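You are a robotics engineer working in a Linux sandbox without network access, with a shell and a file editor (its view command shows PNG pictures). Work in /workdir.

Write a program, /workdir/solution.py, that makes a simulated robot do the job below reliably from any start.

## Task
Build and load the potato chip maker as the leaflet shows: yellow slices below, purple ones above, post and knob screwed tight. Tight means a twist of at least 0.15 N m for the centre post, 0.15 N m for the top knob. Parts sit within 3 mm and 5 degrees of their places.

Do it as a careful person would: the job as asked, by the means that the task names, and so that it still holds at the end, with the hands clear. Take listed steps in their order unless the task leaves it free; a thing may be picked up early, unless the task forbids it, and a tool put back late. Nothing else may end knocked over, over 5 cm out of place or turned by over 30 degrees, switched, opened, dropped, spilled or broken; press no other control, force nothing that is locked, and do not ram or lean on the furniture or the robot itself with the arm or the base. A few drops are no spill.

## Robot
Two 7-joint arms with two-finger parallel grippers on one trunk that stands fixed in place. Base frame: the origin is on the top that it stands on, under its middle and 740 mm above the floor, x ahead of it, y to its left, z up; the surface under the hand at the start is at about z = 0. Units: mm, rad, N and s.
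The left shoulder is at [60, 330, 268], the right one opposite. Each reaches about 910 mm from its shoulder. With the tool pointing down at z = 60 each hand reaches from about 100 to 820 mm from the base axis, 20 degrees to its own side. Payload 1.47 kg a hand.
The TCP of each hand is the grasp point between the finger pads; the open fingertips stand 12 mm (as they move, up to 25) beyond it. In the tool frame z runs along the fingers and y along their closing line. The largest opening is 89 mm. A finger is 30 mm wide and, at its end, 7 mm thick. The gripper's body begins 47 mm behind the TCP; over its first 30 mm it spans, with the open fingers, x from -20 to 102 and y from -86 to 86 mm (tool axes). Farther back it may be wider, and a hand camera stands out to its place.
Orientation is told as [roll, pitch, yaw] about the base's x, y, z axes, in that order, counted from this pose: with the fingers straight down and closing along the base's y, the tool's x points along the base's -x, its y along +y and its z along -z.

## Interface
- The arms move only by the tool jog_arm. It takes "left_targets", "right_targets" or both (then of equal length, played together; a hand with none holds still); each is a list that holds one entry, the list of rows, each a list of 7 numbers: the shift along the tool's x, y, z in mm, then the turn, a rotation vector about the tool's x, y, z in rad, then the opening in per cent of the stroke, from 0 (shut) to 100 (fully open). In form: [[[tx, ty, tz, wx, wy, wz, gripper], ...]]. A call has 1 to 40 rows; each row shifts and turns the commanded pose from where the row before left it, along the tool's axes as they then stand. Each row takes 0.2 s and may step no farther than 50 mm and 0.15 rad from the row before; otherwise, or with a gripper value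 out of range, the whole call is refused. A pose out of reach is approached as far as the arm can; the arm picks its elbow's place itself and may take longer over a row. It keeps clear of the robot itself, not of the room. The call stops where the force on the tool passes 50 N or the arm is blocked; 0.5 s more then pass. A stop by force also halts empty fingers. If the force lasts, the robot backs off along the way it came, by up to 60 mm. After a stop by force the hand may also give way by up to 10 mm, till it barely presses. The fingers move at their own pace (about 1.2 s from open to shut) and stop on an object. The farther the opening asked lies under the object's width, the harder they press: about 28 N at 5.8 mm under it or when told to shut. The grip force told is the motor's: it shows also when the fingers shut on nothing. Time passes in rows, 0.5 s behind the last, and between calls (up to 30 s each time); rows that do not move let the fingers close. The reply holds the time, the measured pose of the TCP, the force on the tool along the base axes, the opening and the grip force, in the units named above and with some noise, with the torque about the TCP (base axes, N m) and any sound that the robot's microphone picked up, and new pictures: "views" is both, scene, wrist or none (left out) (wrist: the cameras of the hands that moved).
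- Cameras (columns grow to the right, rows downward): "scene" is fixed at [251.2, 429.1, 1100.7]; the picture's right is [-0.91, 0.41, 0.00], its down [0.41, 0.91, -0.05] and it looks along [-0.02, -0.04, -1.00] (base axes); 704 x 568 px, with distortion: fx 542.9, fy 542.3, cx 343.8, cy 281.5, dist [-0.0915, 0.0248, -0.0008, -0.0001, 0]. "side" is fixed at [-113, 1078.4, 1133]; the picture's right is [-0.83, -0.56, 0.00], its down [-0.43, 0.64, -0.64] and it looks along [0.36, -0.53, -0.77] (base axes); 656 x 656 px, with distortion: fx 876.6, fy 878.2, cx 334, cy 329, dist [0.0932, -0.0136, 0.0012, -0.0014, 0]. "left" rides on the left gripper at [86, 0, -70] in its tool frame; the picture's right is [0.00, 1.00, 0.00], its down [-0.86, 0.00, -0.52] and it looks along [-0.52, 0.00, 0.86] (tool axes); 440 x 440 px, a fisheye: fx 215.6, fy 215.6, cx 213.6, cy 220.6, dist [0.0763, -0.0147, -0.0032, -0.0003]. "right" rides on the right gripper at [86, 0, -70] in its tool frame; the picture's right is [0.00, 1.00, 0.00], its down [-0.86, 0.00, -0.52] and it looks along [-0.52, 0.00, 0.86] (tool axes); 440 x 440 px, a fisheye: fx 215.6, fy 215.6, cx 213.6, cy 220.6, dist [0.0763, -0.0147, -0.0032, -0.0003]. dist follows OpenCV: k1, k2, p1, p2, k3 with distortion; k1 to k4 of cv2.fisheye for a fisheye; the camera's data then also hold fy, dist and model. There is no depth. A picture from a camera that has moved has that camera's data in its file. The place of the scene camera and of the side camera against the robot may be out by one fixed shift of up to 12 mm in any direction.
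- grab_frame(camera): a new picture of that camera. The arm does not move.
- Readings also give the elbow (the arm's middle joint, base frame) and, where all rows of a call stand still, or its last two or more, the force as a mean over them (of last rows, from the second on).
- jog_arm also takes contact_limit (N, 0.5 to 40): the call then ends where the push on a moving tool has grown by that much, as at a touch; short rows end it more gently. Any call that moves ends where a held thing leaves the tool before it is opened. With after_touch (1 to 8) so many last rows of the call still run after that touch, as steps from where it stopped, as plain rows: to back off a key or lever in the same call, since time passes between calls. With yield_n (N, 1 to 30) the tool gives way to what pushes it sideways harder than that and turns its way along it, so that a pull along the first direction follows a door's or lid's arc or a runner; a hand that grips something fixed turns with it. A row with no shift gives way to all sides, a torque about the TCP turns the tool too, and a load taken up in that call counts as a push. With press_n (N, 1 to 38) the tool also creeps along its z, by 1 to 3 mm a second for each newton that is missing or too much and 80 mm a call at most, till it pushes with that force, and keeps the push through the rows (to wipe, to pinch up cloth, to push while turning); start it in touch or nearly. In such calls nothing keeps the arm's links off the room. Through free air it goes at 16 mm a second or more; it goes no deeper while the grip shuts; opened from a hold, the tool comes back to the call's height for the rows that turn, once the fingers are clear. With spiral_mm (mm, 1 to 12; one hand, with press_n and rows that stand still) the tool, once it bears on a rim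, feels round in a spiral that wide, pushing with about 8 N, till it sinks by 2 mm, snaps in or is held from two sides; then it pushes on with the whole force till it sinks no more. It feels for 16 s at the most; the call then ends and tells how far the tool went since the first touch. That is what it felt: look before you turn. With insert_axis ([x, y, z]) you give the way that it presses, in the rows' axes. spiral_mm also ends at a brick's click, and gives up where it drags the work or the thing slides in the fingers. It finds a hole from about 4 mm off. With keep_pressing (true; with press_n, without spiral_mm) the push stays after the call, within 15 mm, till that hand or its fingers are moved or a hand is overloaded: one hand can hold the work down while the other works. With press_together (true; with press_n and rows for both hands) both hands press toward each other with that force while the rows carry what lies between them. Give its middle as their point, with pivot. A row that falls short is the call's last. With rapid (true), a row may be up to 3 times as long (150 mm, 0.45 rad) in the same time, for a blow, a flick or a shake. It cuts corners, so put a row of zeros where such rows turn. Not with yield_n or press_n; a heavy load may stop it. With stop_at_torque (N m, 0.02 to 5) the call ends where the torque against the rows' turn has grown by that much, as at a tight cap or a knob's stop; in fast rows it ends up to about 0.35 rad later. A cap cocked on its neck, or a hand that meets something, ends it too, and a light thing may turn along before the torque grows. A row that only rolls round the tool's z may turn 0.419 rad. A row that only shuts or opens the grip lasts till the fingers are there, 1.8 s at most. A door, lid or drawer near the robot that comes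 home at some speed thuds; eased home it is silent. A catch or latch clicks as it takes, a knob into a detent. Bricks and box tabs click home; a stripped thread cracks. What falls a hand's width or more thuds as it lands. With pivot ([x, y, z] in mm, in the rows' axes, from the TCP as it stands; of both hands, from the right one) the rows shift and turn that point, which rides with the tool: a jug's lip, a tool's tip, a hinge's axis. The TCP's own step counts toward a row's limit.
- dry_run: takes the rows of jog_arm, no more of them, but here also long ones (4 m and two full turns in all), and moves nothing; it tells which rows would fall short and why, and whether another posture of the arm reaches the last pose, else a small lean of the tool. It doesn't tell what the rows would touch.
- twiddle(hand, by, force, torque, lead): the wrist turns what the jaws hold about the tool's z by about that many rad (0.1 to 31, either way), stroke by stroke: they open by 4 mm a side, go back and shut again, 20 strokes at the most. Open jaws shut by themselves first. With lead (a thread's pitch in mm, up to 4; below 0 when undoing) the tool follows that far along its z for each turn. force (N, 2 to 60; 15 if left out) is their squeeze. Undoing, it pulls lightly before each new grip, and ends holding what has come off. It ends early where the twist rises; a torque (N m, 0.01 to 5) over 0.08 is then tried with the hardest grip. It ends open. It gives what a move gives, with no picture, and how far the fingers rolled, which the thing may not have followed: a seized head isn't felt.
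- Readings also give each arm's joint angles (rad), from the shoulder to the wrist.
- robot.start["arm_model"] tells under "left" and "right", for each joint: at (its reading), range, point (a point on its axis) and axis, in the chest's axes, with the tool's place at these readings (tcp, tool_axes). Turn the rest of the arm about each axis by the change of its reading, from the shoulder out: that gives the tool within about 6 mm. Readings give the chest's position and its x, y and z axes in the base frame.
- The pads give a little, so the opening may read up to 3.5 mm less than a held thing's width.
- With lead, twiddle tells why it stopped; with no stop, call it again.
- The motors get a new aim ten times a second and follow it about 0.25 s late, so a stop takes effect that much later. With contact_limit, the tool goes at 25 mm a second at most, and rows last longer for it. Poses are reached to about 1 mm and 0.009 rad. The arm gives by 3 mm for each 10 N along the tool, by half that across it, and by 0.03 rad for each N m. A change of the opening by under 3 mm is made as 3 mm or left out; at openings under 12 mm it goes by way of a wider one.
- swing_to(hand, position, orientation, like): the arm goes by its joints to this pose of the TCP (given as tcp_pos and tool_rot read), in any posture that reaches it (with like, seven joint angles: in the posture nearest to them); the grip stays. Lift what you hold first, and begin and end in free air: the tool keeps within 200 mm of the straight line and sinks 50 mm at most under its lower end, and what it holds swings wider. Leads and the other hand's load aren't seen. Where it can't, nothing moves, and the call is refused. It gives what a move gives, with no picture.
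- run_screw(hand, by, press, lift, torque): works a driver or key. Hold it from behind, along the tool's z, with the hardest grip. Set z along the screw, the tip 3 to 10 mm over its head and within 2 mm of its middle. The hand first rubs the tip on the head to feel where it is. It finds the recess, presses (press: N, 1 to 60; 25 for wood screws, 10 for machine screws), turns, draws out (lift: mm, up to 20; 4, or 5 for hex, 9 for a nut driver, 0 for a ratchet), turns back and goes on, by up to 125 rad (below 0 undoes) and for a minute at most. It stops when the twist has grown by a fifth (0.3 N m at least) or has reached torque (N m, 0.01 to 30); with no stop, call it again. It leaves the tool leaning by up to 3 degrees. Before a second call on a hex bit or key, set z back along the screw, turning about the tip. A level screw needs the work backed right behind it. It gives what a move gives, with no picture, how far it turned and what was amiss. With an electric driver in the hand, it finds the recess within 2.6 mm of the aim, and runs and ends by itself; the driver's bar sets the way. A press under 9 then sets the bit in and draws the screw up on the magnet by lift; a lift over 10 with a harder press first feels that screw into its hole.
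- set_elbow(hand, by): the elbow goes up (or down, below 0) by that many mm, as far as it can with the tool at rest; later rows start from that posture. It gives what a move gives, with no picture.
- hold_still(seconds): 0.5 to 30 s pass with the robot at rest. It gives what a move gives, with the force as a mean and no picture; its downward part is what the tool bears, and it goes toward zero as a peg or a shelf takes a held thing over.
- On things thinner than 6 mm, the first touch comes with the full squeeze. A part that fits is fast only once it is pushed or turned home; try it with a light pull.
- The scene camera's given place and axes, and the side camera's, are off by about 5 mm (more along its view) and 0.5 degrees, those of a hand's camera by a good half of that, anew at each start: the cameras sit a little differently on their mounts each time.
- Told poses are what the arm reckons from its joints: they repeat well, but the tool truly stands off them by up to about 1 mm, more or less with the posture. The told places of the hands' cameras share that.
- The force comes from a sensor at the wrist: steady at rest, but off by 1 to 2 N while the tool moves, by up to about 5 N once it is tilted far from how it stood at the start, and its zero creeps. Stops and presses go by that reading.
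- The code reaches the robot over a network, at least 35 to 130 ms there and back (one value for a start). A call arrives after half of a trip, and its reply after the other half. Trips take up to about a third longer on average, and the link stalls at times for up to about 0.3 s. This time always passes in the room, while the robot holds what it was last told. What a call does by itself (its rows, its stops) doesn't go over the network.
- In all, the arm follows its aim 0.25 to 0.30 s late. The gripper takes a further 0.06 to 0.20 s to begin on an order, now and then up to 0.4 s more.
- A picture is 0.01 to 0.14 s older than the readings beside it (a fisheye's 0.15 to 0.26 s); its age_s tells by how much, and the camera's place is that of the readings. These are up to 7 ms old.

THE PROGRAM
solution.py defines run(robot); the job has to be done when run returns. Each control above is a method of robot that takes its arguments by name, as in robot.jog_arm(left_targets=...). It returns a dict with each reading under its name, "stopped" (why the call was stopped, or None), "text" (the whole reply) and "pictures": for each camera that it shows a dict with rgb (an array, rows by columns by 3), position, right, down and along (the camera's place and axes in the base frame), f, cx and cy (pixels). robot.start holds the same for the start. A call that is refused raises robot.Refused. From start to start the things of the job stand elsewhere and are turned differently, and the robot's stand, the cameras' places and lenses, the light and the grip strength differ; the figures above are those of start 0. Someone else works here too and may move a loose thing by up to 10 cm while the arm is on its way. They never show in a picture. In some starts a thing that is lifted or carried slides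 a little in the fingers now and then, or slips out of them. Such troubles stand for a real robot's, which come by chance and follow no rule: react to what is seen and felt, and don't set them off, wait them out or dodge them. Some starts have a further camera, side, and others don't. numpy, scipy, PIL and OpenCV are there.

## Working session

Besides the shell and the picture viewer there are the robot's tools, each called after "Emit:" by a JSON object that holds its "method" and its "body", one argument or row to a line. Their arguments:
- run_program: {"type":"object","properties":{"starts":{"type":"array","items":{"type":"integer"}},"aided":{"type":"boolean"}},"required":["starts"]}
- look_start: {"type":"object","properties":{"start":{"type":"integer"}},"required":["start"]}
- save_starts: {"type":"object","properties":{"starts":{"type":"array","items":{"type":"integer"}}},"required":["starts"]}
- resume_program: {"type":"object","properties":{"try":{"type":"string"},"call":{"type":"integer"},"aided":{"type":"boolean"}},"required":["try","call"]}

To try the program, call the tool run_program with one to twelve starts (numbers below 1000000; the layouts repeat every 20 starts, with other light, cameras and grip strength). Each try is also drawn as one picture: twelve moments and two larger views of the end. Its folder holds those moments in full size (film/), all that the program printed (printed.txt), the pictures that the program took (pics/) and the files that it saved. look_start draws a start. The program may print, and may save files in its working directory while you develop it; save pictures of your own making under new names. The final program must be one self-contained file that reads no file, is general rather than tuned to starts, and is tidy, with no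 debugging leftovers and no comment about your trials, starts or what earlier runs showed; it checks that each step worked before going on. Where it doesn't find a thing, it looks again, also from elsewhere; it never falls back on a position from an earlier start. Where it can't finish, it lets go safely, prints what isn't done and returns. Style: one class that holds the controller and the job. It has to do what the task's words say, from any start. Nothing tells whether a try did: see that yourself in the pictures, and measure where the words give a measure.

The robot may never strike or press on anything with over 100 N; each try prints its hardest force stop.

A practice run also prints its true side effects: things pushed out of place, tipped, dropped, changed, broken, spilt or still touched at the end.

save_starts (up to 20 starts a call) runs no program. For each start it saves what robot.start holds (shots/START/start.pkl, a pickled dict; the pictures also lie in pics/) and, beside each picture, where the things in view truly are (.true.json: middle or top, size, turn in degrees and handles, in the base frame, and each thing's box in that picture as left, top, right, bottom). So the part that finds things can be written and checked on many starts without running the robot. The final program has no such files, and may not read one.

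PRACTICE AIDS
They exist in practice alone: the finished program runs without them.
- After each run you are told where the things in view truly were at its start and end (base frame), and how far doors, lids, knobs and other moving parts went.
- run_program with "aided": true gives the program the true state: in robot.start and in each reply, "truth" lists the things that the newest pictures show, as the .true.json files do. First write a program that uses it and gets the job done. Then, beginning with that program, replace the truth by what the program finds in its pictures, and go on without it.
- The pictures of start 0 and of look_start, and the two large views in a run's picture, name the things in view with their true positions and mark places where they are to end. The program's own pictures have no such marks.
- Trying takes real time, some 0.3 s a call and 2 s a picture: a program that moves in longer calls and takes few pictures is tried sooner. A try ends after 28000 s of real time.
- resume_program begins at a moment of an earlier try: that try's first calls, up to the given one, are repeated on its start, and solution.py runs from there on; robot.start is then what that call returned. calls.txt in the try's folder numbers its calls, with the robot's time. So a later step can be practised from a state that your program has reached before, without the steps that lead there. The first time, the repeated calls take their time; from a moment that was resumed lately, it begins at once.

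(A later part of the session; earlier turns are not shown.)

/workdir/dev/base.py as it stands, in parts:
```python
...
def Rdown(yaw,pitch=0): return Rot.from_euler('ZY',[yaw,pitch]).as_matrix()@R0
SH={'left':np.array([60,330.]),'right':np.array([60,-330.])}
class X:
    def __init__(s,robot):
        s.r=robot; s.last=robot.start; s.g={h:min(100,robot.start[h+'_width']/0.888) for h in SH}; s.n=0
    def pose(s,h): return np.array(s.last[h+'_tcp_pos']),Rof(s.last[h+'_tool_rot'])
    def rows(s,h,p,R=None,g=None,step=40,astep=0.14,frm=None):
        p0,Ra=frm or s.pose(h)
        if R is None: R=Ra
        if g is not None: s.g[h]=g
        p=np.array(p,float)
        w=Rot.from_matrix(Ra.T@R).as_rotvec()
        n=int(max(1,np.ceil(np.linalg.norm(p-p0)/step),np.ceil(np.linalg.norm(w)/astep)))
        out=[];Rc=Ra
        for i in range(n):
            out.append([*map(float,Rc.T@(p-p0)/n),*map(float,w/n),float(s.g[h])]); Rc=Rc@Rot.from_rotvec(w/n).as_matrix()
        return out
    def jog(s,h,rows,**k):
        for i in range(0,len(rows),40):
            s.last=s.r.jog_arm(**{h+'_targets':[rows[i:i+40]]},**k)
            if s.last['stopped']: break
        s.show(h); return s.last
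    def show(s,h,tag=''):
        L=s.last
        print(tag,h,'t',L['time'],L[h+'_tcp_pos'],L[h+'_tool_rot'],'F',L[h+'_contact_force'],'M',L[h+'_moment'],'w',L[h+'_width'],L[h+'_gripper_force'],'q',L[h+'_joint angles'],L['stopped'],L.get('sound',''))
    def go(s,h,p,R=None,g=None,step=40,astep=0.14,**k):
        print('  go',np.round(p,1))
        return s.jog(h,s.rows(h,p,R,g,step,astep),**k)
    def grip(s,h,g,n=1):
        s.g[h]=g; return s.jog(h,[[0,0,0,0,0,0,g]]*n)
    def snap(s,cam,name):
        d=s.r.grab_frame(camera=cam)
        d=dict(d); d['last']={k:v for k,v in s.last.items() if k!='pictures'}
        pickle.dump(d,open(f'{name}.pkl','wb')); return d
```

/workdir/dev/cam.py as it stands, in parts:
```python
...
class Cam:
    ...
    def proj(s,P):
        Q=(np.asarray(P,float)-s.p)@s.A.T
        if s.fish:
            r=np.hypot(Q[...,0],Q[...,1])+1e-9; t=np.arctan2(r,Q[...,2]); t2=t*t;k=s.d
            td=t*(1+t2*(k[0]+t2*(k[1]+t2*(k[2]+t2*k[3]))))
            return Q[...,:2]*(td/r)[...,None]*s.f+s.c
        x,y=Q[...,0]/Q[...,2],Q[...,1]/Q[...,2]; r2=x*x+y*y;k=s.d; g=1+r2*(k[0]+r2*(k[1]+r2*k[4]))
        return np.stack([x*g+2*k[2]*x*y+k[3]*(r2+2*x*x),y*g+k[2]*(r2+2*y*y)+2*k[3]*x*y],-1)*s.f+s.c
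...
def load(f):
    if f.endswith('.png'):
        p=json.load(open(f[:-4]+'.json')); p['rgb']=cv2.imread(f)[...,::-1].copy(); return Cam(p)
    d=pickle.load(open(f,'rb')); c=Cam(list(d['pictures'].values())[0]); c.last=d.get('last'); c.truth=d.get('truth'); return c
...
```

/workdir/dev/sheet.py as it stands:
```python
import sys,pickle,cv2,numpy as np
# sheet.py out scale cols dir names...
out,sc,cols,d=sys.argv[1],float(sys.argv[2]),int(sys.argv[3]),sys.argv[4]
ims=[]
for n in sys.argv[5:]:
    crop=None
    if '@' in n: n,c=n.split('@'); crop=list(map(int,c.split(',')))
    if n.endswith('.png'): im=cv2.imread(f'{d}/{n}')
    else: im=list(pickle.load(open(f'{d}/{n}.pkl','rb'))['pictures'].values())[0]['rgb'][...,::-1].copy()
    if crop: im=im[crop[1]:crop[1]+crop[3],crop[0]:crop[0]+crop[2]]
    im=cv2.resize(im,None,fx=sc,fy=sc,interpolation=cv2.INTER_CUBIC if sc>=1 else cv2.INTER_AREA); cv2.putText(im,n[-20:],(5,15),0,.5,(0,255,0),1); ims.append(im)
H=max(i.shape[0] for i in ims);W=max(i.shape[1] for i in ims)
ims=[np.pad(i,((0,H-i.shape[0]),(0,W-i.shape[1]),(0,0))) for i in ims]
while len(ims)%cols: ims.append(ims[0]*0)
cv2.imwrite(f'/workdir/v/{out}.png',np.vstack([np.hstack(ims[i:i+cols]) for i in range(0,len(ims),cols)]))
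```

Emit:
{"method": "run_program", "body": {
  "starts": [4],
  "aided": true
}}

```text
start 4: the program ran to its end; ended at 56 s after 47 calls; force stops 0; side effects: none; picture: runs/003_start4/film.png
truly, at the start (base frame, mm): drip dish middle [342.0, 1.0, 21.0], turned -159.0 degrees; slotted ring middle [269.0, -412.0, 13.0], turned -92.0 degrees; yellow potato slice middle [224.0, 361.0, 28.0], turned -108.0 degrees; yellow potato slice middle [266.0, 348.0, 28.0], turned -108.0 degrees; yellow potato slice middle [308.0, 334.0, 28.0], turned -108.0 degrees; yellow potato slice middle [350.0, 321.0, 28.0], turned -108.0 degrees; yellow potato slice middle [391.0, 307.0, 28.0], turned -108.0 degrees; yellow potato slice middle [433.0, 294.0, 28.0], turned -108.0 degrees; slotted ring middle [422.0, -327.0, 13.0], turned -92.0 degrees; purple potato slice middle [248.0, 437.0, 28.0], turned -108.0 degrees; purple potato slice middle [290.0, 424.0, 28.0], turned -108.0 degrees; purple potato slice middle [332.0, 410.0, 28.0], turned -108.0 degrees; purple potato slice middle [374.0, 397.0, 28.0], turned -108.0 degrees; purple potato slice middle [416.0, 384.0, 28.0], turned -108.0 degrees; purple potato slice middle [458.0, 370.0, 28.0], turned -108.0 degrees; centre post middle [432.0, -458.0, 49.0], turned 88.0 degrees
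truly, at the end (base frame, mm): drip dish middle [342.0, 1.0, 21.0], turned -159.0 degrees; slotted ring middle [269.0, -412.0, 13.0], turned -92.0 degrees; yellow potato slice middle [224.0, 361.0, 28.0], turned -108.0 degrees; yellow potato slice middle [266.0, 348.0, 28.0], turned -108.0 degrees; yellow potato slice middle [308.0, 334.0, 28.0], turned -108.0 degrees; yellow potato slice middle [350.0, 321.0, 28.0], turned -108.0 degrees; yellow potato slice middle [391.0, 307.0, 28.0], turned -108.0 degrees; yellow potato slice middle [433.0, 294.0, 28.0], turned -108.0 degrees; slotted ring middle [422.0, -327.0, 13.0], turned -92.0 degrees; purple potato slice middle [248.0, 437.0, 28.0], turned -108.0 degrees; purple potato slice middle [290.0, 424.0, 28.0], turned -108.0 degrees; purple potato slice middle [332.0, 410.0, 28.0], turned -108.0 degrees; purple potato slice middle [374.0, 397.0, 28.0], turned -108.0 degrees; purple potato slice middle [416.0, 384.0, 28.0], turned -108.0 degrees; purple potato slice middle [458.0, 370.0, 28.0], turned -108.0 degrees; centre post middle [432.0, -458.0, 49.0], turned 88.0 degrees
88.7 0.1 q [0.202, -0.12, -0.564, 2.761, 3.009, -0.489, 1.328] None 
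  go [ 220 -260   50]
 right t 37.0 [220.3, -259.6, 48.7] [-0.002, -0.005, -1.569] F [-0.1, 0.1, 0.1] M [-0.01, -0.01, 0.0] w 88.7 0.1 q [0.997, -0.103, -0.525, 2.758, 3.023, -0.482, 2.147] None 
  go [ 220 -260  150]
 right t 38.2 [219.2, -260.4, 150.0] [-0.002, 0.002, -1.569] F [-0.2, 0.0, 0.4] M [0.0, -0.02, 0.01] w 88.7 0.0 q [0.969, -0.435, -0.407, 2.667, 2.927, -0.888, 2.3] None 
  go [342   0 150]
 right t 40.8 [324.2, -40.3, 150.3] [-0.005, -0.002, -1.569] F [-0.1, 0.0, 0.1] M [-0.02, -0.02, 0.01] w 88.7 0.0 q [3.068, -0.663, -1.857, 1.911, 2.436, -1.133, 3.06] None 
  go [342   0  70]
 right t 41.8 [325.3, -40.2, 147.6] [-0.004, 0.009, -1.569] F [-0.1, -0.1, 0.2] M [0.01, 0.0, 0.01] w 88.7 0.0 q [3.056, -0.661, -1.854, 1.922, 2.433, -1.115, 3.058] None 
  go [342 100  70]
 right t 42.7 [325.1, -39.2, 146.7] [-0.004, 0.009, -1.569] F [-0.2, 0.3, 0.3] M [-0.06, -0.02, 0.01] w 88.7 0.1 q [3.063, -0.665, -1.857, 1.92, 2.431, -1.115, 3.061] None 
  go [342   0 150]
 right t 43.5 [326.7, -38.0, 147.3] [-0.005, 0.009, -1.569] F [0.2, 0.1, 0.4] M [-0.02, 0.03, 0.01] w 88.7 0.0 q [3.068, -0.67, -1.861, 1.909, 2.428, -1.122, 3.058] None 
  go [ 250 -330  150]
 right t 45.8 [250.2, -330.4, 148.7] [-0.002, 0.021, -1.567] F [-0.1, -0.3, 0.1] M [0.04, -0.01, 0.0] w 88.7 0.0 q [1.459, -0.88, -0.96, 2.704, 2.4, -1.154, 2.635] None 
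  go [ 342 -600  150]
 right t 48.2 [342.4, -599.1, 151.0] [-0.005, 0.014, -1.565] F [0.1, 0.1, 0.2] M [-0.03, 0.02, 0.01] w 88.7 0.2 q [1.396, -1.011, -1.553, 1.965, 2.115, -1.381, 1.735] None 
  go [ 300 -330  220]
 right t 50.5 [299.8, -329.7, 219.9] [-0.003, 0.01, -1.565] F [0.0, 0.3, 0.0] M [-0.05, 0.01, 0.0] w 88.7 0.0 q [1.428, -0.667, -0.969, 2.377, 2.583, -1.234, 2.342] None 
time: 56.0
left_tcp_pos: [422.4, 481.8, 264.1]
left_tool_rot: [0.0, 0.0, 0.0]
left_contact_force: [-0.4, 0.2, -0.1]
left_moment: [-0.06, -0.06, 0.0]
left_width: 88.7
left_gripper_force: 0.1
left_joint angles: [-0.838, -0.305, 0.394, 2.224, 0.124, 1.204, 2.637]
left_elbow: [46.9, 286.2, 562.0]
right_tcp_pos: [360.0, -330.2, 219.4]
right_tool_rot: [0.003, -0.002, -1.567]
right_contact_force: [0.0, 0.3, 0.0]
right_moment: [-0.05, -0.01, 0.0]
right_width: 88.7
right_gripper_force: 0.1
right_joint angles: [0.019, -0.593, -0.017, 2.599, -0.012, 1.131, -1.564]
right_elbow: [-60.0, -333.0, 540.0]
chest position: [-0.1, -0.1, 268.2]
chest axes: [[1.0, 0.0, 0.0], [0.0, 1.0, 0.0], [0.0, 0.0, 1.0]]
```

```bash
cd /workdir; grep -v '^left_\|^chest' runs/003_start4/printed.txt | sed -E 's/F \[[^]]*\] M \[[^]]*\] w [0-9.]* [0-9.]*//' | cut -c1-700 | head -62; python3 dev/sheet.py a 0.8 3 runs/003_start4 s0 s2 s3
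```

```text
--- repeat
 right t 0.9 [369.9, 37.0, 279.8] [0.0, -0.002, 0.002]  q [0.756, 0.007, 0.113, 1.883, -0.002, 1.25, -2.272] None 
 right t 1.7 [389.8, 37.3, 280.3] [0.0, 0.0, 0.002]  q [0.74, 0.052, 0.103, 1.827, -0.005, 1.262, -2.3] None 
 right t 2.6 [369.6, 36.8, 279.6] [0.0, -0.002, 0.002]  q [0.752, 0.005, 0.119, 1.885, -0.002, 1.25, -2.272] None 
 right t 3.5 [390.2, 37.1, 280.3] [0.0, 0.002, 0.0]  q [0.735, 0.054, 0.106, 1.827, -0.005, 1.262, -2.3] None 
 right t 4.3 [370.0, 36.8, 279.9] [0.0, -0.002, 0.002]  q [0.747, 0.005, 0.122, 1.885, -0.002, 1.25, -2.272] None 
 right t 5.2 [389.8, 37.1, 280.5] [0.0, 0.0, 0.002]  q [0.731, 0.052, 0.11, 1.827, -0.005, 1.262, -2.3] None 
--- small
 right t 6.0 [389.6, 36.9, 280.2] [0.0, 0.0, 0.0]  q [0.731, 0.051, 0.11, 1.831, -0.005, 1.26, -2.299] None 
 right t 6.9 [389.7, 37.9, 280.1] [0.0, 0.0, 0.002]  q [0.733, 0.054, 0.112, 1.827, -0.007, 1.26, -2.297] None 
 right t 7.8 [389.7, 37.8, 280.2] [0.0, 0.0, 0.002]  q [0.733, 0.054, 0.112, 1.827, -0.007, 1.26, -2.297] None 
 right t 8.6 [389.8, 37.8, 280.2] [0.0, 0.0, 0.002]  q [0.733, 0.054, 0.112, 1.827, -0.007, 1.26, -2.297] None 
 right t 9.5 [389.4, 38.9, 280.0] [0.0, 0.0, 0.0]  q [0.733, 0.056, 0.112, 1.826, -0.007, 1.26, -2.295] None 
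 right t 10.4 [389.6, 38.0, 279.9] [0.0, 0.0, 0.0]  q [0.733, 0.054, 0.112, 1.827, -0.005, 1.26, -2.297] None 
 right t 11.4 [389.5, 38.1, 279.8] [0.0, 0.0, 0.0]  q [0.733, 0.054, 0.112, 1.827, -0.007, 1.26, -2.297] None 
 right t 12.2 [389.6, 37.0, 280.1] [0.0, 0.0, 0.0]  q [0.731, 0.052, 0.11, 1.831, -0.005, 1.258, -2.299] None 
 right t 13.1 [389.5, 37.1, 280.1] [0.0, 0.0, 0.002]  q [0.731, 0.052, 0.11, 1.831, -0.005, 1.258, -2.299] None 
 right t 13.9 [389.7, 36.3, 275.5] [0.0, 0.0, 0.002]  q [0.73, 0.052, 0.11, 1.843, -0.005, 1.246, -2.3] None 
 right t 14.8 [390.2, 36.8, 270.2] [0.0, 0.0, 0.002]  q [0.73, 0.056, 0.112, 1.854, -0.007, 1.232, -2.3] None 
 right t 15.7 [390.3, 36.8, 265.6] [0.0, 0.0, 0.002]  q [0.73, 0.058, 0.112, 1.864, -0.007, 1.218, -2.3] None 
 right t 16.5 [390.0, 36.7, 260.5] [0.0, 0.0, 0.002]  q [0.73, 0.059, 0.112, 1.878, -0.007, 1.204, -2.299] None 
 right t 17.4 [389.8, 36.9, 255.7] [0.0, 0.0, 0.002]  q [0.728, 0.061, 0.113, 1.888, -0.007, 1.19, -2.299] None 
 right t 18.3 [390.0, 36.7, 249.9] [0.0, 0.0, 0.002]  q [0.728, 0.066, 0.113, 1.901, -0.009, 1.178, -2.299] None 
 right t 19.1 [390.1, 37.3, 235.7] [0.0, 0.0, 0.0]  q [0.726, 0.075, 0.115, 1.93, -0.009, 1.136, -2.297] None 
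 right t 20.0 [389.9, 37.2, 220.1] [0.0, 0.0, 0.0]  q [0.724, 0.087, 0.117, 1.96, -0.01, 1.094, -2.295] None 
 right t 20.8 [390.0, 36.8, 205.2] [0.0, 0.0, 0.0]  q [0.724, 0.101, 0.119, 1.988, -0.014, 1.052, -2.293] None 
 right t 22.1 [389.9, 37.0, 205.5] [0.0, 0.0, 0.0]  q [0.724, 0.101, 0.119, 1.99, -0.014, 1.052, -2.293] None 
time: 22.1
right_tcp_pos: [389.9, 37.0, 205.5]
right_tool_rot: [0.0, 0.0, 0.0]
right_contact_force: [-0.2, 0.2, 0.3]
right_mean force: [-0.17, 0.11, 0.18]
right_moment: [-0.02, -0.04, 0.01]
right_width: 88.7
right_gripper_force: 0.0
right_joint angles: [0.724, 0.101, 0.119, 1.99, -0.014, 1.052, -2.293]
right_elbow: [117.0, -271.8, 553.9]
right joints allow a turn about the tool's z of: [5.411, -0.698]
{'stopped': None, 'text': "right hand would fall short: row 5 (row 5: the arm would meet the robot's body; short by 54.0 mm and 0.192 rad; no clear posture reaches the last pose from here; it does with the tool turned by [0.0, 0.262, 0.0] rad about the base axes)", 'right hand would fall short': "row 5 (row 5: the arm would meet the robot's body; short by 54.0 mm and 0.192 rad; no clear posture reaches the last pose from here; it does with the tool turned by [0.0, 0.262, 0.0] rad about the base axes)", 'truth': [{'name': 'drip dish', 'centre': [342.0, 1.0, 21.0], 'size': [190.0, 190.0, 41.0], 'yaw': -159.0, 'tilt': 0, 'foot_top_z': [0.0, 41.0]}, {'name': 'slotted ring', 'centre': [269.0, -41
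{'stopped': None, 'text': 'every row is in reach', 'every row is in reach': '', 'truth': [{'name': 'drip dish', 'centre': [342.0, 1.0, 21.0], 'size': [190.0, 190.0, 41.0], 'yaw': -159.0, 'tilt': 0, 'foot_top_z': [0.0, 41.0]}, {'name': 'slotted ring', 'centre': [269.0, -412.0, 13.0], 'size': [152.0, 152.0, 18.0], 'yaw': -92.0, 'tilt': 0, 'foot_top_z': [4.0, 22.0]}, {'name': 'yellow potato slice', 'centre': [224.0, 361.0, 28.0], 'size': [44.0, 3.0, 44.0], 'yaw': -108.0, 'tilt': 5, 'foot_top_z': [4.0, 52.0]}, {'name': 'yellow potato slice', 'centre': [266.0, 348.0, 28.0], 'size': [44.0, 3.0, 44.0], 'yaw': -108.0, 'tilt': 5, 'foot_top_z': [4.0, 52.0]}, {'name': 'yellow potato slice', 'centre': [
  go [ 360 -330  220]
 right t 25.4 [359.5, -330.8, 219.1] [0.002, 0.0, -1.576]  q [0.19, -0.6, -0.171, 2.597, -0.106, 1.14, -1.471] None 
time: 29.9
right_tcp_pos: [300.5, -329.6, 219.6]
right_tool_rot: [-0.004, 0.0, -1.571]
right_contact_force: [0.1, 0.1, 0.0]
right_moment: [-0.02, 0.02, 0.0]
right_width: 88.7
right_gripper_force: 0.0
right_joint angles: [0.335, -0.255, -0.276, 2.323, 3.063, -1.07, 1.677]
right_elbow: [40.9, -352.2, 564.0]
  go [ 220 -330  100]
 right t 31.7 [219.7, -330.8, 100.2] [-0.002, 0.0, -1.569]  q [0.305, -0.326, -0.241, 2.773, 3.021, -0.693, 1.738] None 
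  go [ 220 -330   50]
 right t 32.8 [220.7, -329.8, 49.3] [-0.004, 0.0, -1.569]  q [0.323, -0.143, -0.281, 2.805, 3.056, -0.478, 1.689] None 
  go [ 200 -330   50]
 right t 33.8 [220.5, -329.7, 49.4] [-0.002, 0.0, -1.567]  q [0.323, -0.145, -0.279, 2.806, 3.056, -0.478, 1.689] None 
  go [ 220 -400   50]
 right t 34.8 [219.3, -400.7, 50.8] [-0.002, 0.004, -1.569]  q [0.202, -0.12, -0.564, 2.761, 3.009, -0.489, 1.328] None 
  go [ 220 -260   50]
 right t 37.0 [220.3, -259.6, 48.7] [-0.002, -0.005, -1.569]  q [0.997, -0.103, -0.525, 2.758, 3.023, -0.482, 2.147] None 
  go [ 220 -260  150]
```

View /workdir/v/a.png

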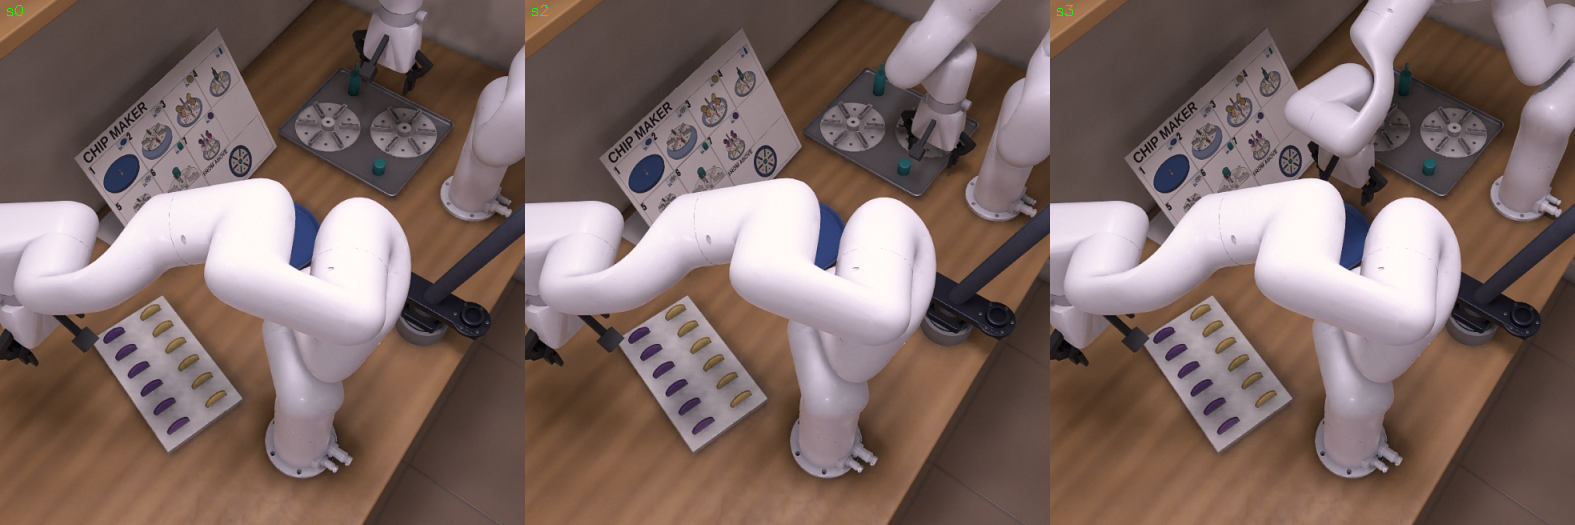

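```bash
cd /workdir; python3 - <<'EOF'
s=open('dev/base.py').read()
s=s.replace("class X:\n    def __init__(s,robot):\n","class X:\n    def __init__(s,robot):\n        sys.stdout=open('log.txt','w',buffering=1); s.cmd={}\n")
s=s.replace("p0,Ra=frm or s.pose(h)","p0,Ra=frm or s.cmd.get(h) or s.pose(h)")
s=s.replace("""        return s.jog(h,s.rows(h,p,R,g,step,astep),**k)""","""        if R is None: R=(s.cmd.get(h) or s.pose(h))[1]
        d=s.jog(h,s.rows(h,p,R,g,step,astep),**k)
        s.cmd[h]=None if d['stopped'] else (np.array(p,float),R)
        return d
    def extra(s):
        print('   >>',[l for l in s.last['text'].split('\\n') if not l.startswith(('left_','right_','chest','time','left joints','right joints')) or 'mean' in l])""")
open('dev/base.py','w').write(s)
EOF
cat > dev/e3.py <<'EOF'
def run(robot):
    x=X(robot)
    h='right'
    for i in range(6):
        d=x.jog(h,[[0.2,0.3,0.1,0,0,0,100]],views='wrist'); print(d['pictures'][h]['position'],d['pictures'][h]['along'])
    x.go(h,[422,-327,100],Rdown(-1.6),g=52)
    x.go(h,[422,-327,45]);x.snap(h,'r0')
    x.go(h,[422,-327,15],contact_limit=3,step=5);x.extra();x.snap(h,'r1')
    z=x.pose(h)[0][2]
    x.go(h,[422,-327,z+4],Rdown(-1.6))
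    x.grip(h,0);x.snap(h,'r2')
    x.go(h,[422,-327,120]);x.snap(h,'r3');x.grip(h,0,3);x.extra()
    x.go(h,[342,1,120],Rdown(-1.0));x.snap(h,'r4')
    x.go(h,[342,1,75]);x.snap(h,'r5')
    x.go(h,[342,1,20],contact_limit=4,step=5);x.extra();x.snap(h,'r6')
    x.grip(h,52);x.snap(h,'r7')
    x.go(h,[342,1,100]);d=x.snap(h,'r8');print([t for t in d['truth'] if 'slice' not in t['name']])
    x.go(h,[400,-250,200])
    h='left'
    a=np.radians(-108)
    x.go(h,[350,321,120],Rdown(a),g=25);x.go(h,[350,321,70]);x.snap(h,'s0')
    x.go(h,[350,321,20],contact_limit=3,step=5);x.extra();x.snap(h,'s1')
    x.go(h,[350,321,52],Rdown(a));x.grip(h,0);x.snap(h,'s2')
    x.go(h,[350,321,120]);d=x.snap(h,'s3');print([t for t in d['truth'] if t['centre'][2]>60])
    b=np.radians(-92)+0.6
    p=np.array([342,1])-52*np.array([np.cos(b),np.sin(b)])
    x.go(h,[*p,120],Rdown(b));x.go(h,[*p,75]);x.snap(h,'s4')
    x.go(h,[*p,40],contact_limit=3,step=3);x.extra();x.snap(h,'s5')
    x.grip(h,20);x.snap(h,'s6');x.go(h,[*p,120]);d=x.snap(h,'s7');print([t for t in d['truth'] if abs(t['centre'][1])<100])
    x.go(h,[350,321,200])
    h='right'
    x.go(h,[432,-458,150],Rdown(-1.57),g=60);x.go(h,[432,-458,65]);x.snap(h,'p0')
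    x.grip(h,0);x.snap(h,'p1');x.go(h,[432,-458,160]);x.go(h,[342,1,160],Rdown(-1.0));x.go(h,[342,1,108]);x.snap(h,'p2')
    x.go(h,[342,1,70],contact_limit=4,step=3);x.extra();d=x.snap(h,'p3');print([t for t in d['truth'] if abs(t['centre'][1])<100])
    for i in range(2):
        x.jog(h,[[0,0,0,0,0,0.2,0]]*10,press_n=5,stop_at_torque=0.25);x.extra();d=x.snap(h,f'p4{i}');print([t for t in d['truth'] if abs(t['centre'][1])<100])
    for i in range(3):
        x.last=robot.twiddle(hand=h,by=10,torque=0.2,lead=3);x.show(h);x.extra();d=x.snap(h,f'p5{i}');print([t for t in d['truth'] if abs(t['centre'][1])<100])
EOF
cat dev/base.py dev/e3.py > solution.py
```

```text
(no output)
```

Emit:
{"method": "run_program", "body": {
  "starts": [4],
  "aided": true
}}

```text
start 4: the program ran to its end; ended at 167 s after 69 calls; force stops 0; side effects: none; picture: runs/004_start4/film.png
truly, at the start (base frame, mm): drip dish middle [342.0, 1.0, 21.0], turned -159.0 degrees; slotted ring middle [269.0, -412.0, 13.0], turned -92.0 degrees; yellow potato slice middle [224.0, 361.0, 28.0], turned -108.0 degrees; yellow potato slice middle [266.0, 348.0, 28.0], turned -108.0 degrees; yellow potato slice middle [308.0, 334.0, 28.0], turned -108.0 degrees; yellow potato slice middle [350.0, 321.0, 28.0], turned -108.0 degrees; yellow potato slice middle [391.0, 307.0, 28.0], turned -108.0 degrees; yellow potato slice middle [433.0, 294.0, 28.0], turned -108.0 degrees; slotted ring middle [422.0, -327.0, 13.0], turned -92.0 degrees; purple potato slice middle [248.0, 437.0, 28.0], turned -108.0 degrees; purple potato slice middle [290.0, 424.0, 28.0], turned -108.0 degrees; purple potato slice middle [332.0, 410.0, 28.0], turned -108.0 degrees; purple potato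 slice middle [374.0, 397.0, 28.0], turned -108.0 degrees; purple potato slice middle [416.0, 384.0, 28.0], turned -108.0 degrees; purple potato slice middle [458.0, 370.0, 28.0], turned -108.0 degrees; centre post middle [432.0, -458.0, 49.0], turned 88.0 degrees
truly, at the end (base frame, mm): drip dish middle [341.0, 0.0, 21.0], turned 176.0 degrees; slotted ring middle [269.0, -412.0, 13.0], turned -92.0 degrees; yellow potato slice middle [223.0, 361.0, 28.0], turned -108.0 degrees; yellow potato slice middle [265.0, 348.0, 28.0], turned -108.0 degrees; yellow potato slice middle [307.0, 334.0, 28.0], turned -108.0 degrees; yellow potato slice middle [310.0, 50.0, 11.0], turned -89.0 degrees; yellow potato slice middle [391.0, 307.0, 28.0], turned -108.0 degrees; yellow potato slice middle [433.0, 294.0, 28.0], turned -108.0 degrees; slotted ring middle [422.0, -327.0, 13.0], turned -92.0 degrees; purple potato slice middle [248.0, 437.0, 28.0], turned -108.0 degrees; purple potato slice middle [290.0, 424.0, 28.0], turned -108.0 degrees; purple potato slice middle [332.0, 410.0, 28.0], turned -108.0 degrees; purple potato slice middle [374.0, 397.0, 28.0], turned -108.0 degrees; purple potato slice middle [416.0, 383.0, 28.0], turned -108.0 degrees; purple potato slice middle [457.0, 370.0, 28.0], turned -108.0 degrees; centre post middle [341.0, 0.0, 73.0], turned 97.0 degrees
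```

```bash
cd /workdir; sed -E "s/ q \[[^]]*\]//; s/'size': \[[^]]*\], //g; s/'(name|centre|foot_top_z)': //g" runs/004_start4/log.txt | cut -c1-500
```

```text
 right t 0.9 [390.1, 37.3, 280.5] [0.0, 0.0, 0.0] F [0.0, 0.0, -0.1] M [0.0, 0.0, 0.0] w 88.7 0.1 None 
[303.   37.2 350.7] [ 0.5173  0.0018 -0.8559]
 right t 1.7 [390.1, 37.5, 280.5] [0.0, 0.0, 0.002] F [-0.1, -0.1, 0.0] M [0.01, -0.01, 0.0] w 88.7 0.1 None 
[303.   37.3 350.6] [ 0.5172  0.0019 -0.8559]
 right t 2.6 [389.6, 38.5, 280.2] [0.0, 0.0, 0.002] F [-0.4, 0.1, 0.1] M [0.0, -0.05, -0.01] w 88.7 0.1 None 
[302.7  38.3 350.4] [ 0.5173  0.0018 -0.8559]
 right t 3.5 [388.6, 38.2, 280.2] [0.0, 0.0, 0.002] F [-0.1, 0.1, -0.1] M [-0.02, -0.01, 0.0] w 88.7 0.1 None 
[301.5  38.2 350.4] [ 0.5177  0.0023 -0.8556]
 right t 4.3 [388.7, 38.2, 280.1] [0.0, 0.0, 0.0] F [-0.3, 0.0, -0.1] M [0.01, -0.04, -0.01] w 88.7 0.1 None 
[301.6  38.1 350.3] [ 0.5175  0.0021 -0.8557]
 right t 5.2 [388.7, 39.2, 280.0] [0.0, 0.0, 0.002] F [-0.2, -0.1, -0.1] M [0.03, -0.02, 0.0] w 88.7 0.0 None 
[301.6  39.1 350.2] [ 0.5172  0.0018 -0.8559]
  go [ 422 -327  100]
 right t 8.4 [421.6, -327.1, 99.3] [-0.004, 0.002, -1.599] F [-0.2, 0.0, 0.2] M [0.0, -0.02, 0.0] w 45.5 0.1 None 
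  go [ 422 -327   45]
 right t 9.5 [421.4, -326.8, 44.3] [-0.001, 0.002, -1.606] F [-0.2, 0.2, 0.3] M [-0.03, -0.03, 0.0] w 45.5 0.0 None 
  go [ 422 -327   15]
 right t 10.7 [421.7, -326.9, 43.7] [0.001, 0.002, -1.606] F [-0.7, 0.3, 1.6] M [-0.03, 0.0, -0.01] w 45.5 0.1 stopped in row 2 (right hand): the force on the tool changed by as much as was asked; the commanded pose now lies on the row's line, as far along as the tool got 
   >> ["stopped in row 2 (right hand): the force on the tool changed by as much as was asked; the commanded pose now lies on the row's line, as far along as the tool got"]
  go [ 422.  -327.    47.7]
 right t 11.7 [422.0, -326.9, 47.8] [0.002, 0.002, -1.597] F [-0.1, 0.0, 0.0] M [-0.01, -0.01, 0.0] w 45.5 0.1 None 
 right t 13.4 [422.1, -326.9, 47.7] [0.0, 0.002, -1.597] F [-0.2, 0.0, 0.1] M [-0.01, -0.03, 0.0] w 0.0 22.3 None 
  go [ 422 -327  120]
 right t 14.6 [421.3, -327.2, 119.1] [0.002, 0.002, -1.597] F [-0.1, 0.2, 0.0] M [-0.03, -0.01, 0.0] w 0.0 22.7 None 
 right t 16.0 [421.5, -327.1, 118.9] [0.0, 0.002, -1.597] F [-0.1, 0.2, 0.3] M [-0.03, -0.01, 0.0] w 0.0 22.8 None 
   >> ['left_mean force: [-0.08, 0.08, 0.05]', 'right_mean force: [-0.05, 0.18, 0.13]']
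  go [342   1 120]
 right t 18.5 [339.7, 1.2, 119.5] [-0.003, 0.0, -0.996] F [0.0, -0.3, 0.2] M [0.01, 0.0, 0.0] w 0.0 23.1 None 
  go [342   1  75]
 right t 19.8 [340.6, 0.7, 74.0] [-0.005, 0.0, -0.996] F [-0.1, 0.1, 0.3] M [-0.02, -0.01, 0.01] w 0.0 22.9 None 
  go [342   1  20]
 right t 21.3 [340.6, 1.0, 65.5] [-0.003, 0.0, -0.996] F [-0.1, 0.3, 0.3] M [-0.05, -0.02, 0.0] w 0.0 22.8 stopped in row 4 (right hand): the force on the tool changed by as much as was asked; the commanded pose now lies on the row's line, as far along as the tool got 
   >> ["stopped in row 4 (right hand): the force on the tool changed by as much as was asked; the commanded pose now lies on the row's line, as far along as the tool got"]
 right t 23.1 [340.3, 0.7, 65.2] [-0.005, 0.0, -0.996] F [-0.1, 0.2, 0.0] M [-0.03, -0.02, -0.01] w 46.1 0.1 None 
  go [342   1 100]
 right t 24.2 [341.8, 0.7, 100.1] [-0.004, 0.0, -0.995] F [-0.1, 0.1, 0.0] M [-0.02, -0.02, 0.01] w 46.1 0.1 None 
[{'drip dish', [342.0, 1.0, 21.0], 'yaw': -159.0, 'tilt': 0, [0.0, 41.0]}, {'slotted ring', [269.0, -412.0, 13.0], 'yaw': -92.0, 'tilt': 0, [4.0, 22.0]}, {'slotted ring', [422.0, -327.0, 13.0], 'yaw': -92.0, 'tilt': 0, [4.0, 22.0]}, {'centre post', [432.0, -458.0, 49.0], 'yaw': 88.0, 'tilt': 0, [4.0, 93.0]}]
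  go [ 400 -250  200]
 right t 26.6 [399.0, -251.2, 200.0] [-0.003, 0.0, -0.997] F [-0.1, 0.0, 0.0] M [-0.02, -0.02, 0.0] w 46.1 0.1 None 
  go [350 321 120]
 left t 30.1 [349.7, 321.0, 120.4] [-0.002, -0.004, -1.885] F [-0.2, 0.2, 0.2] M [-0.05, -0.04, 0.01] w 22.3 0.1 None 
  go [350 321  70]
 left t 31.1 [350.2, 320.6, 70.1] [-0.004, -0.005, -1.883] F [-0.2, 0.0, 0.0] M [-0.02, -0.03, -0.01] w 22.3 0.1 None 
  go [350 321  20]
 left t 33.4 [350.2, 321.2, 43.2] [-0.002, -0.004, -1.881] F [-0.2, 0.5, 1.1] M [-0.04, -0.02, 0.0] w 22.0 0.1 stopped in row 7 (left hand): the force on the tool changed by as much as was asked; the commanded pose now lies on the row's line, as far along as the tool got 
   >> ["stopped in row 7 (left hand): the force on the tool changed by as much as was asked; the commanded pose now lies on the row's line, as far along as the tool got"]
  go [350 321  52]
 left t 34.4 [349.2, 321.2, 51.7] [0.002, 0.009, -1.89] F [-0.2, 0.1, -0.2] M [-0.04, -0.03, -0.01] w 22.3 0.0 None 
 left t 35.8 [349.2, 321.3, 51.6] [0.002, 0.007, -1.89] F [-0.1, 0.2, -0.2] M [-0.06, -0.03, -0.01] w 2.3 24.7 None 
  go [350 321 120]
 left t 37.0 [349.4, 320.3, 120.2] [0.002, 0.009, -1.89] F [0.1, 0.2, 0.0] M [-0.05, 0.01, -0.02] w 2.3 24.7 None 
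[{'yellow potato slice', [349.0, 320.0, 97.0], 'yaw': -108.0, 'tilt': 5, [73.0, 120.0]}]
  go [314.2  44.9 120. ]
 left t 40.0 [313.9, 45.5, 118.7] [0.0, -0.002, -1.007] F [-0.1, 0.2, 0.0] M [-0.04, -0.01, -0.01] w 2.3 24.7 None 
  go [314.2  44.9  75. ]
 left t 41.1 [313.1, 45.2, 73.7] [0.007, 0.002, -1.007] F [-0.1, 0.1, -0.2] M [-0.04, -0.02, 0.01] w 2.3 24.0 None 
  go [314.2  44.9  40. ]
 left t 43.5 [313.4, 45.9, 55.5] [0.005, 0.002, -1.007] F [-0.5, 0.3, 0.8] M [-0.04, -0.01, 0.0] w 2.3 24.6 stopped in row 9 (left hand): the force on the tool changed by as much as was asked; the commanded pose now lies on the row's line, as far along as the tool got 
   >> ["stopped in row 9 (left hand): the force on the tool changed by as much as was asked; the commanded pose now lies on the row's line, as far along as the tool got"]
 left t 45.5 [313.7, 44.8, 55.6] [0.005, 0.002, -1.007] F [-0.1, 0.2, 0.0] M [-0.04, -0.03, -0.01] w 18.0 0.0 None 
  go [314.2  44.9 120. ]
 left t 46.7 [313.8, 44.4, 120.6] [0.005, -0.002, -1.007] F [0.2, 0.1, 0.1] M [-0.04, 0.01, -0.01] w 18.0 0.0 None 
[{'drip dish', [342.0, 1.0, 21.0], 'yaw': -159.0, 'tilt': 0, [0.0, 41.0]}, {'yellow potato slice', [313.0, 47.0, 32.0], 'yaw': -57.0, 'tilt': 8, [7.0, 57.0]}]
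  go [350 321 200]
 left t 49.9 [350.3, 320.9, 199.8] [0.005, 0.001, -1.007] F [-0.3, 0.2, -0.1] M [-0.05, -0.05, 0.0] w 18.0 0.0 None 
  go [ 432 -458  150]
 right t 51.7 [430.8, -458.7, 150.2] [0.003, 0.004, -1.572] F [0.2, 0.2, 0.5] M [-0.05, 0.03, 0.0] w 53.3 0.1 None 
  go [ 432 -458   65]
 right t 53.0 [431.0, -459.0, 65.2] [0.002, 0.002, -1.571] F [-0.2, 0.2, 0.4] M [-0.03, -0.02, 0.01] w 53.3 0.1 None 
 right t 54.8 [431.0, -458.9, 65.4] [0.003, 0.002, -1.571] F [-0.1, 0.2, 0.5] M [-0.05, 0.0, 0.01] w 27.2 28.0 None 
  go [ 432 -458  160]
 right t 56.2 [430.4, -458.6, 160.6] [0.004, 0.0, -1.571] F [0.1, 0.3, 0.1] M [-0.05, 0.02, 0.0] w 27.2 28.0 None 
  go [342   1 160]
 right t 59.4 [341.3, 1.3, 160.1] [0.003, 0.0, -1.002] F [-0.2, 0.2, -0.2] M [-0.03, -0.02, 0.01] w 27.2 27.9 None 
  go [342   1 108]
 right t 60.5 [341.1, 0.8, 107.9] [0.004, 0.0, -1.004] F [0.0, 0.2, -0.2] M [-0.03, 0.0, 0.0] w 27.2 28.3 None 
  go [342   1  70]
 right t 62.4 [342.5, 0.8, 98.2] [0.0, 0.0, -1.004] F [2.9, 1.0, 0.1] M [-0.07, 0.01, 0.01] w 26.8 28.0 stopped in row 6 (right hand): the force on the tool changed by as much as was asked; the commanded pose now lies on the row's line, as far along as the tool got 
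   >> ["stopped in row 6 (right hand): the force on the tool changed by as much as was asked; the commanded pose now lies on the row's line, as far along as the tool got"]
[{'drip dish', [342.0, 2.0, 21.0], 'yaw': -159.0, 'tilt': 0, [0.0, 41.0]}, {'yellow potato slice', [313.0, 47.0, 32.0], 'yaw': -57.0, 'tilt': 8, [7.0, 57.0]}, {'centre post', [342.0, 2.0, 82.0], 'yaw': 120.0, 'tilt': 0, [37.0, 126.0]}]
 right t 65.2 [341.0, 1.5, 97.1] [-0.003, 0.002, -2.997] F [0.1, 2.8, 1.9] M [-0.06, 0.02, 0.0] w 26.8 28.1 None 
   >> []
[{'drip dish', [342.0, 2.0, 21.0], 'yaw': -159.0, 'tilt': 0, [0.0, 41.0]}, {'yellow potato slice', [313.0, 47.0, 32.0], 'yaw': -57.0, 'tilt': 8, [7.0, 57.0]}, {'centre post', [342.0, 2.0, 81.0], 'yaw': 6.0, 'tilt': 0, [36.0, 125.0]}]
 right t 68.2 [342.6, 2.3, 96.4] [-0.003, -0.004, 1.285] F [1.4, 2.4, 3.9] M [-0.08, 0.05, 0.03] w 26.8 27.4 None 
   >> []
[{'drip dish', [342.0, 1.0, 21.0], 'yaw': -159.0, 'tilt': 0, [0.0, 41.0]}, {'yellow potato slice', [314.0, 47.0, 32.0], 'yaw': -58.0, 'tilt': 8, [7.0, 57.0]}, {'centre post', [342.0, 1.0, 80.0], 'yaw': -108.0, 'tilt': 0, [35.0, 124.0]}]
 right t 117.0 [342.8, 1.6, 91.4] [0.005, 0.003, -2.435] F [-0.2, 0.4, 0.3] M [-0.08, -0.03, 0.01] w 40.3 0.0 None 
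   >> ['left_mean force: [-0.21, 0.02, -0.09]', 'right_mean force: [-0.21, 0.45, 0.15]', 'fingers rolled: 10.001', 'strokes: 5']
[{'drip dish', [342.0, 1.0, 21.0], 'yaw': -160.0, 'tilt': 0, [0.0, 41.0]}, {'yellow potato slice', [314.0, 47.0, 32.0], 'yaw': -58.0, 'tilt': 8, [7.0, 57.0]}, {'centre post', [342.0, 1.0, 75.0], 'yaw': 38.0, 'tilt': 0, [30.0, 119.0]}]
 right t 153.3 [341.4, 1.2, 89.7] [0.014, 0.0, -2.192] F [-0.2, 0.0, -0.1] M [-0.02, -0.02, 0.0] w 40.3 0.1 the twist at the wrist rose to the torque asked for 
   >> ['left_mean force: [-0.29, -0.05, -0.13]', 'right_mean force: [-0.15, 0.06, -0.04]', 'fingers rolled: 4.695', 'strokes: 5', 'stopped: the twist at the wrist rose to the torque asked for']
[{'drip dish', [341.0, 1.0, 21.0], 'yaw': -178.0, 'tilt': 0, [0.0, 41.0]}, {'yellow potato slice', [305.0, 47.0, 11.0], 'yaw': -83.0, 'tilt': 90, [10.0, 13.0]}, {'centre post', [341.0, 1.0, 73.0], 'yaw': 105.0, 'tilt': 0, [28.0, 117.0]}]
 right t 166.3 [341.6, 1.0, 89.7] [0.011, -0.001, -2.345] F [-0.1, 0.2, -0.1] M [-0.03, -0.01, 0.0] w 40.3 0.0 the twist at the wrist rose to the torque asked for 
   >> ['left_mean force: [-0.29, -0.09, -0.1]', 'right_mean force: [-0.04, 0.12, -0.13]', 'fingers rolled: 0.017', 'strokes: 2', 'stopped: the twist at the wrist rose to the torque asked for']
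[{'drip dish', [341.0, 0.0, 21.0], 'yaw': 176.0, 'tilt': 0, [0.0, 41.0]}, {'yellow potato slice', [310.0, 50.0, 11.0], 'yaw': -89.0, 'tilt': 90, [10.0, 13.0]}, {'centre post', [341.0, 0.0, 73.0], 'yaw': 97.0, 'tilt': 0, [28.0, 117.0]}]
```

```bash
cd /workdir; python3 -c "
import sys;sys.path.insert(0,'dev')
from cam import *
ims=[]
for s in [1,10,12,16,5,2]:
    c=load(f'shots/{s}/pics/000_scene.png')
    X,Y=np.meshgrid(np.arange(800,-200,-2.),np.arange(1000,-900,-2.),indexing='ij')
    uv=c.proj(np.stack([X,Y,0*X],-1)).astype(np.float32)
    im=cv2.remap(c.rgb,uv[...,0],uv[...,1],1)
    for x in range(-100,800,100):
        cv2.putText(im,str(x),(0,(800-x)//2),0,.35,(0,255,0))
        for y in range(-800,1000,100):
            cv2.circle(im,((1000-y)//2,(800-x)//2),1,(0,255,0),-1); cv2.putText(im,str(y),((1000-y)//2-12,10),0,.35,(0,255,0))
    cv2.putText(im,str(s),(40,50),0,1,(0,255,0),2);ims.append(im)
cv2.imwrite('v/a.png',np.vstack([np.hstack(ims[i:i+2]) for i in (0,2,4)])[...,::-1])
ims=[]
for s in range(12):
    d=pickle.load(open(f'shots/{s}/start.pkl','rb'))
    for h in ('left','right'):
        p=d['pictures'][h]
        if s<6: print(s,h,(p['position']-d[h+'_tcp_pos']).round(1),p['right'],p['along'])
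    ims.append(d['pictures']['right']['rgb'])
cv2.imwrite('v/b.png',np.vstack([np.hstack(ims[i:i+4]) for i in (0,4,8)])[...,::-1])
"
```

```text
0 left [-86.2  -0.2  70.1] [-1.1e-03  1.0e+00 -2.0e-04] [ 5.174e-01  4.000e-04 -8.557e-01]
0 right [-84.8   0.1  70.4] [-1.2e-03  1.0e+00  7.0e-04] [ 0.5175  0.0012 -0.8557]
1 left [-86.2   0.2  70.1] [-2.4e-03  1.0e+00 -9.0e-04] [ 5.17e-01  5.00e-04 -8.56e-01]
1 right [-86.9   1.   70.3] [-0.0021  1.     -0.0017] [ 5.173e-01 -4.000e-04 -8.559e-01]
2 left [-86.6  -0.2  70. ] [-8.e-04  1.e+00  2.e-03] [ 0.5188  0.0021 -0.8548]
2 right [-87.2   1.1  70.1] [-8.e-04  1.e+00 -0.e+00] [ 5.173e-01  3.000e-04 -8.559e-01]
3 left [-85.9   0.6  70.2] [ 0.0013  1.     -0.002 ] [ 0.5174 -0.0024 -0.8557]
3 right [-87.5   0.5  70.2] [-8.0e-04  1.0e+00 -1.3e-03] [ 5.185e-01 -7.000e-04 -8.552e-01]
4 left [-86.3   0.3  70.3] [-2.3e-03  1.0e+00  4.0e-04] [ 0.5172  0.0015 -0.8559]
4 right [-87.1  -0.2  70.1] [-2.7e-03  1.0e+00  7.0e-04] [ 0.5172  0.0019 -0.8559]
5 left [-86.2   0.   70.2] [-5.e-04  1.e+00  0.e+00] [ 5.168e-01  3.000e-04 -8.560e-01]
5 right [-87.1  -0.2  70.2] [-2.4e-03  1.0e+00  7.0e-04] [ 0.5161  0.0018 -0.8566]
```

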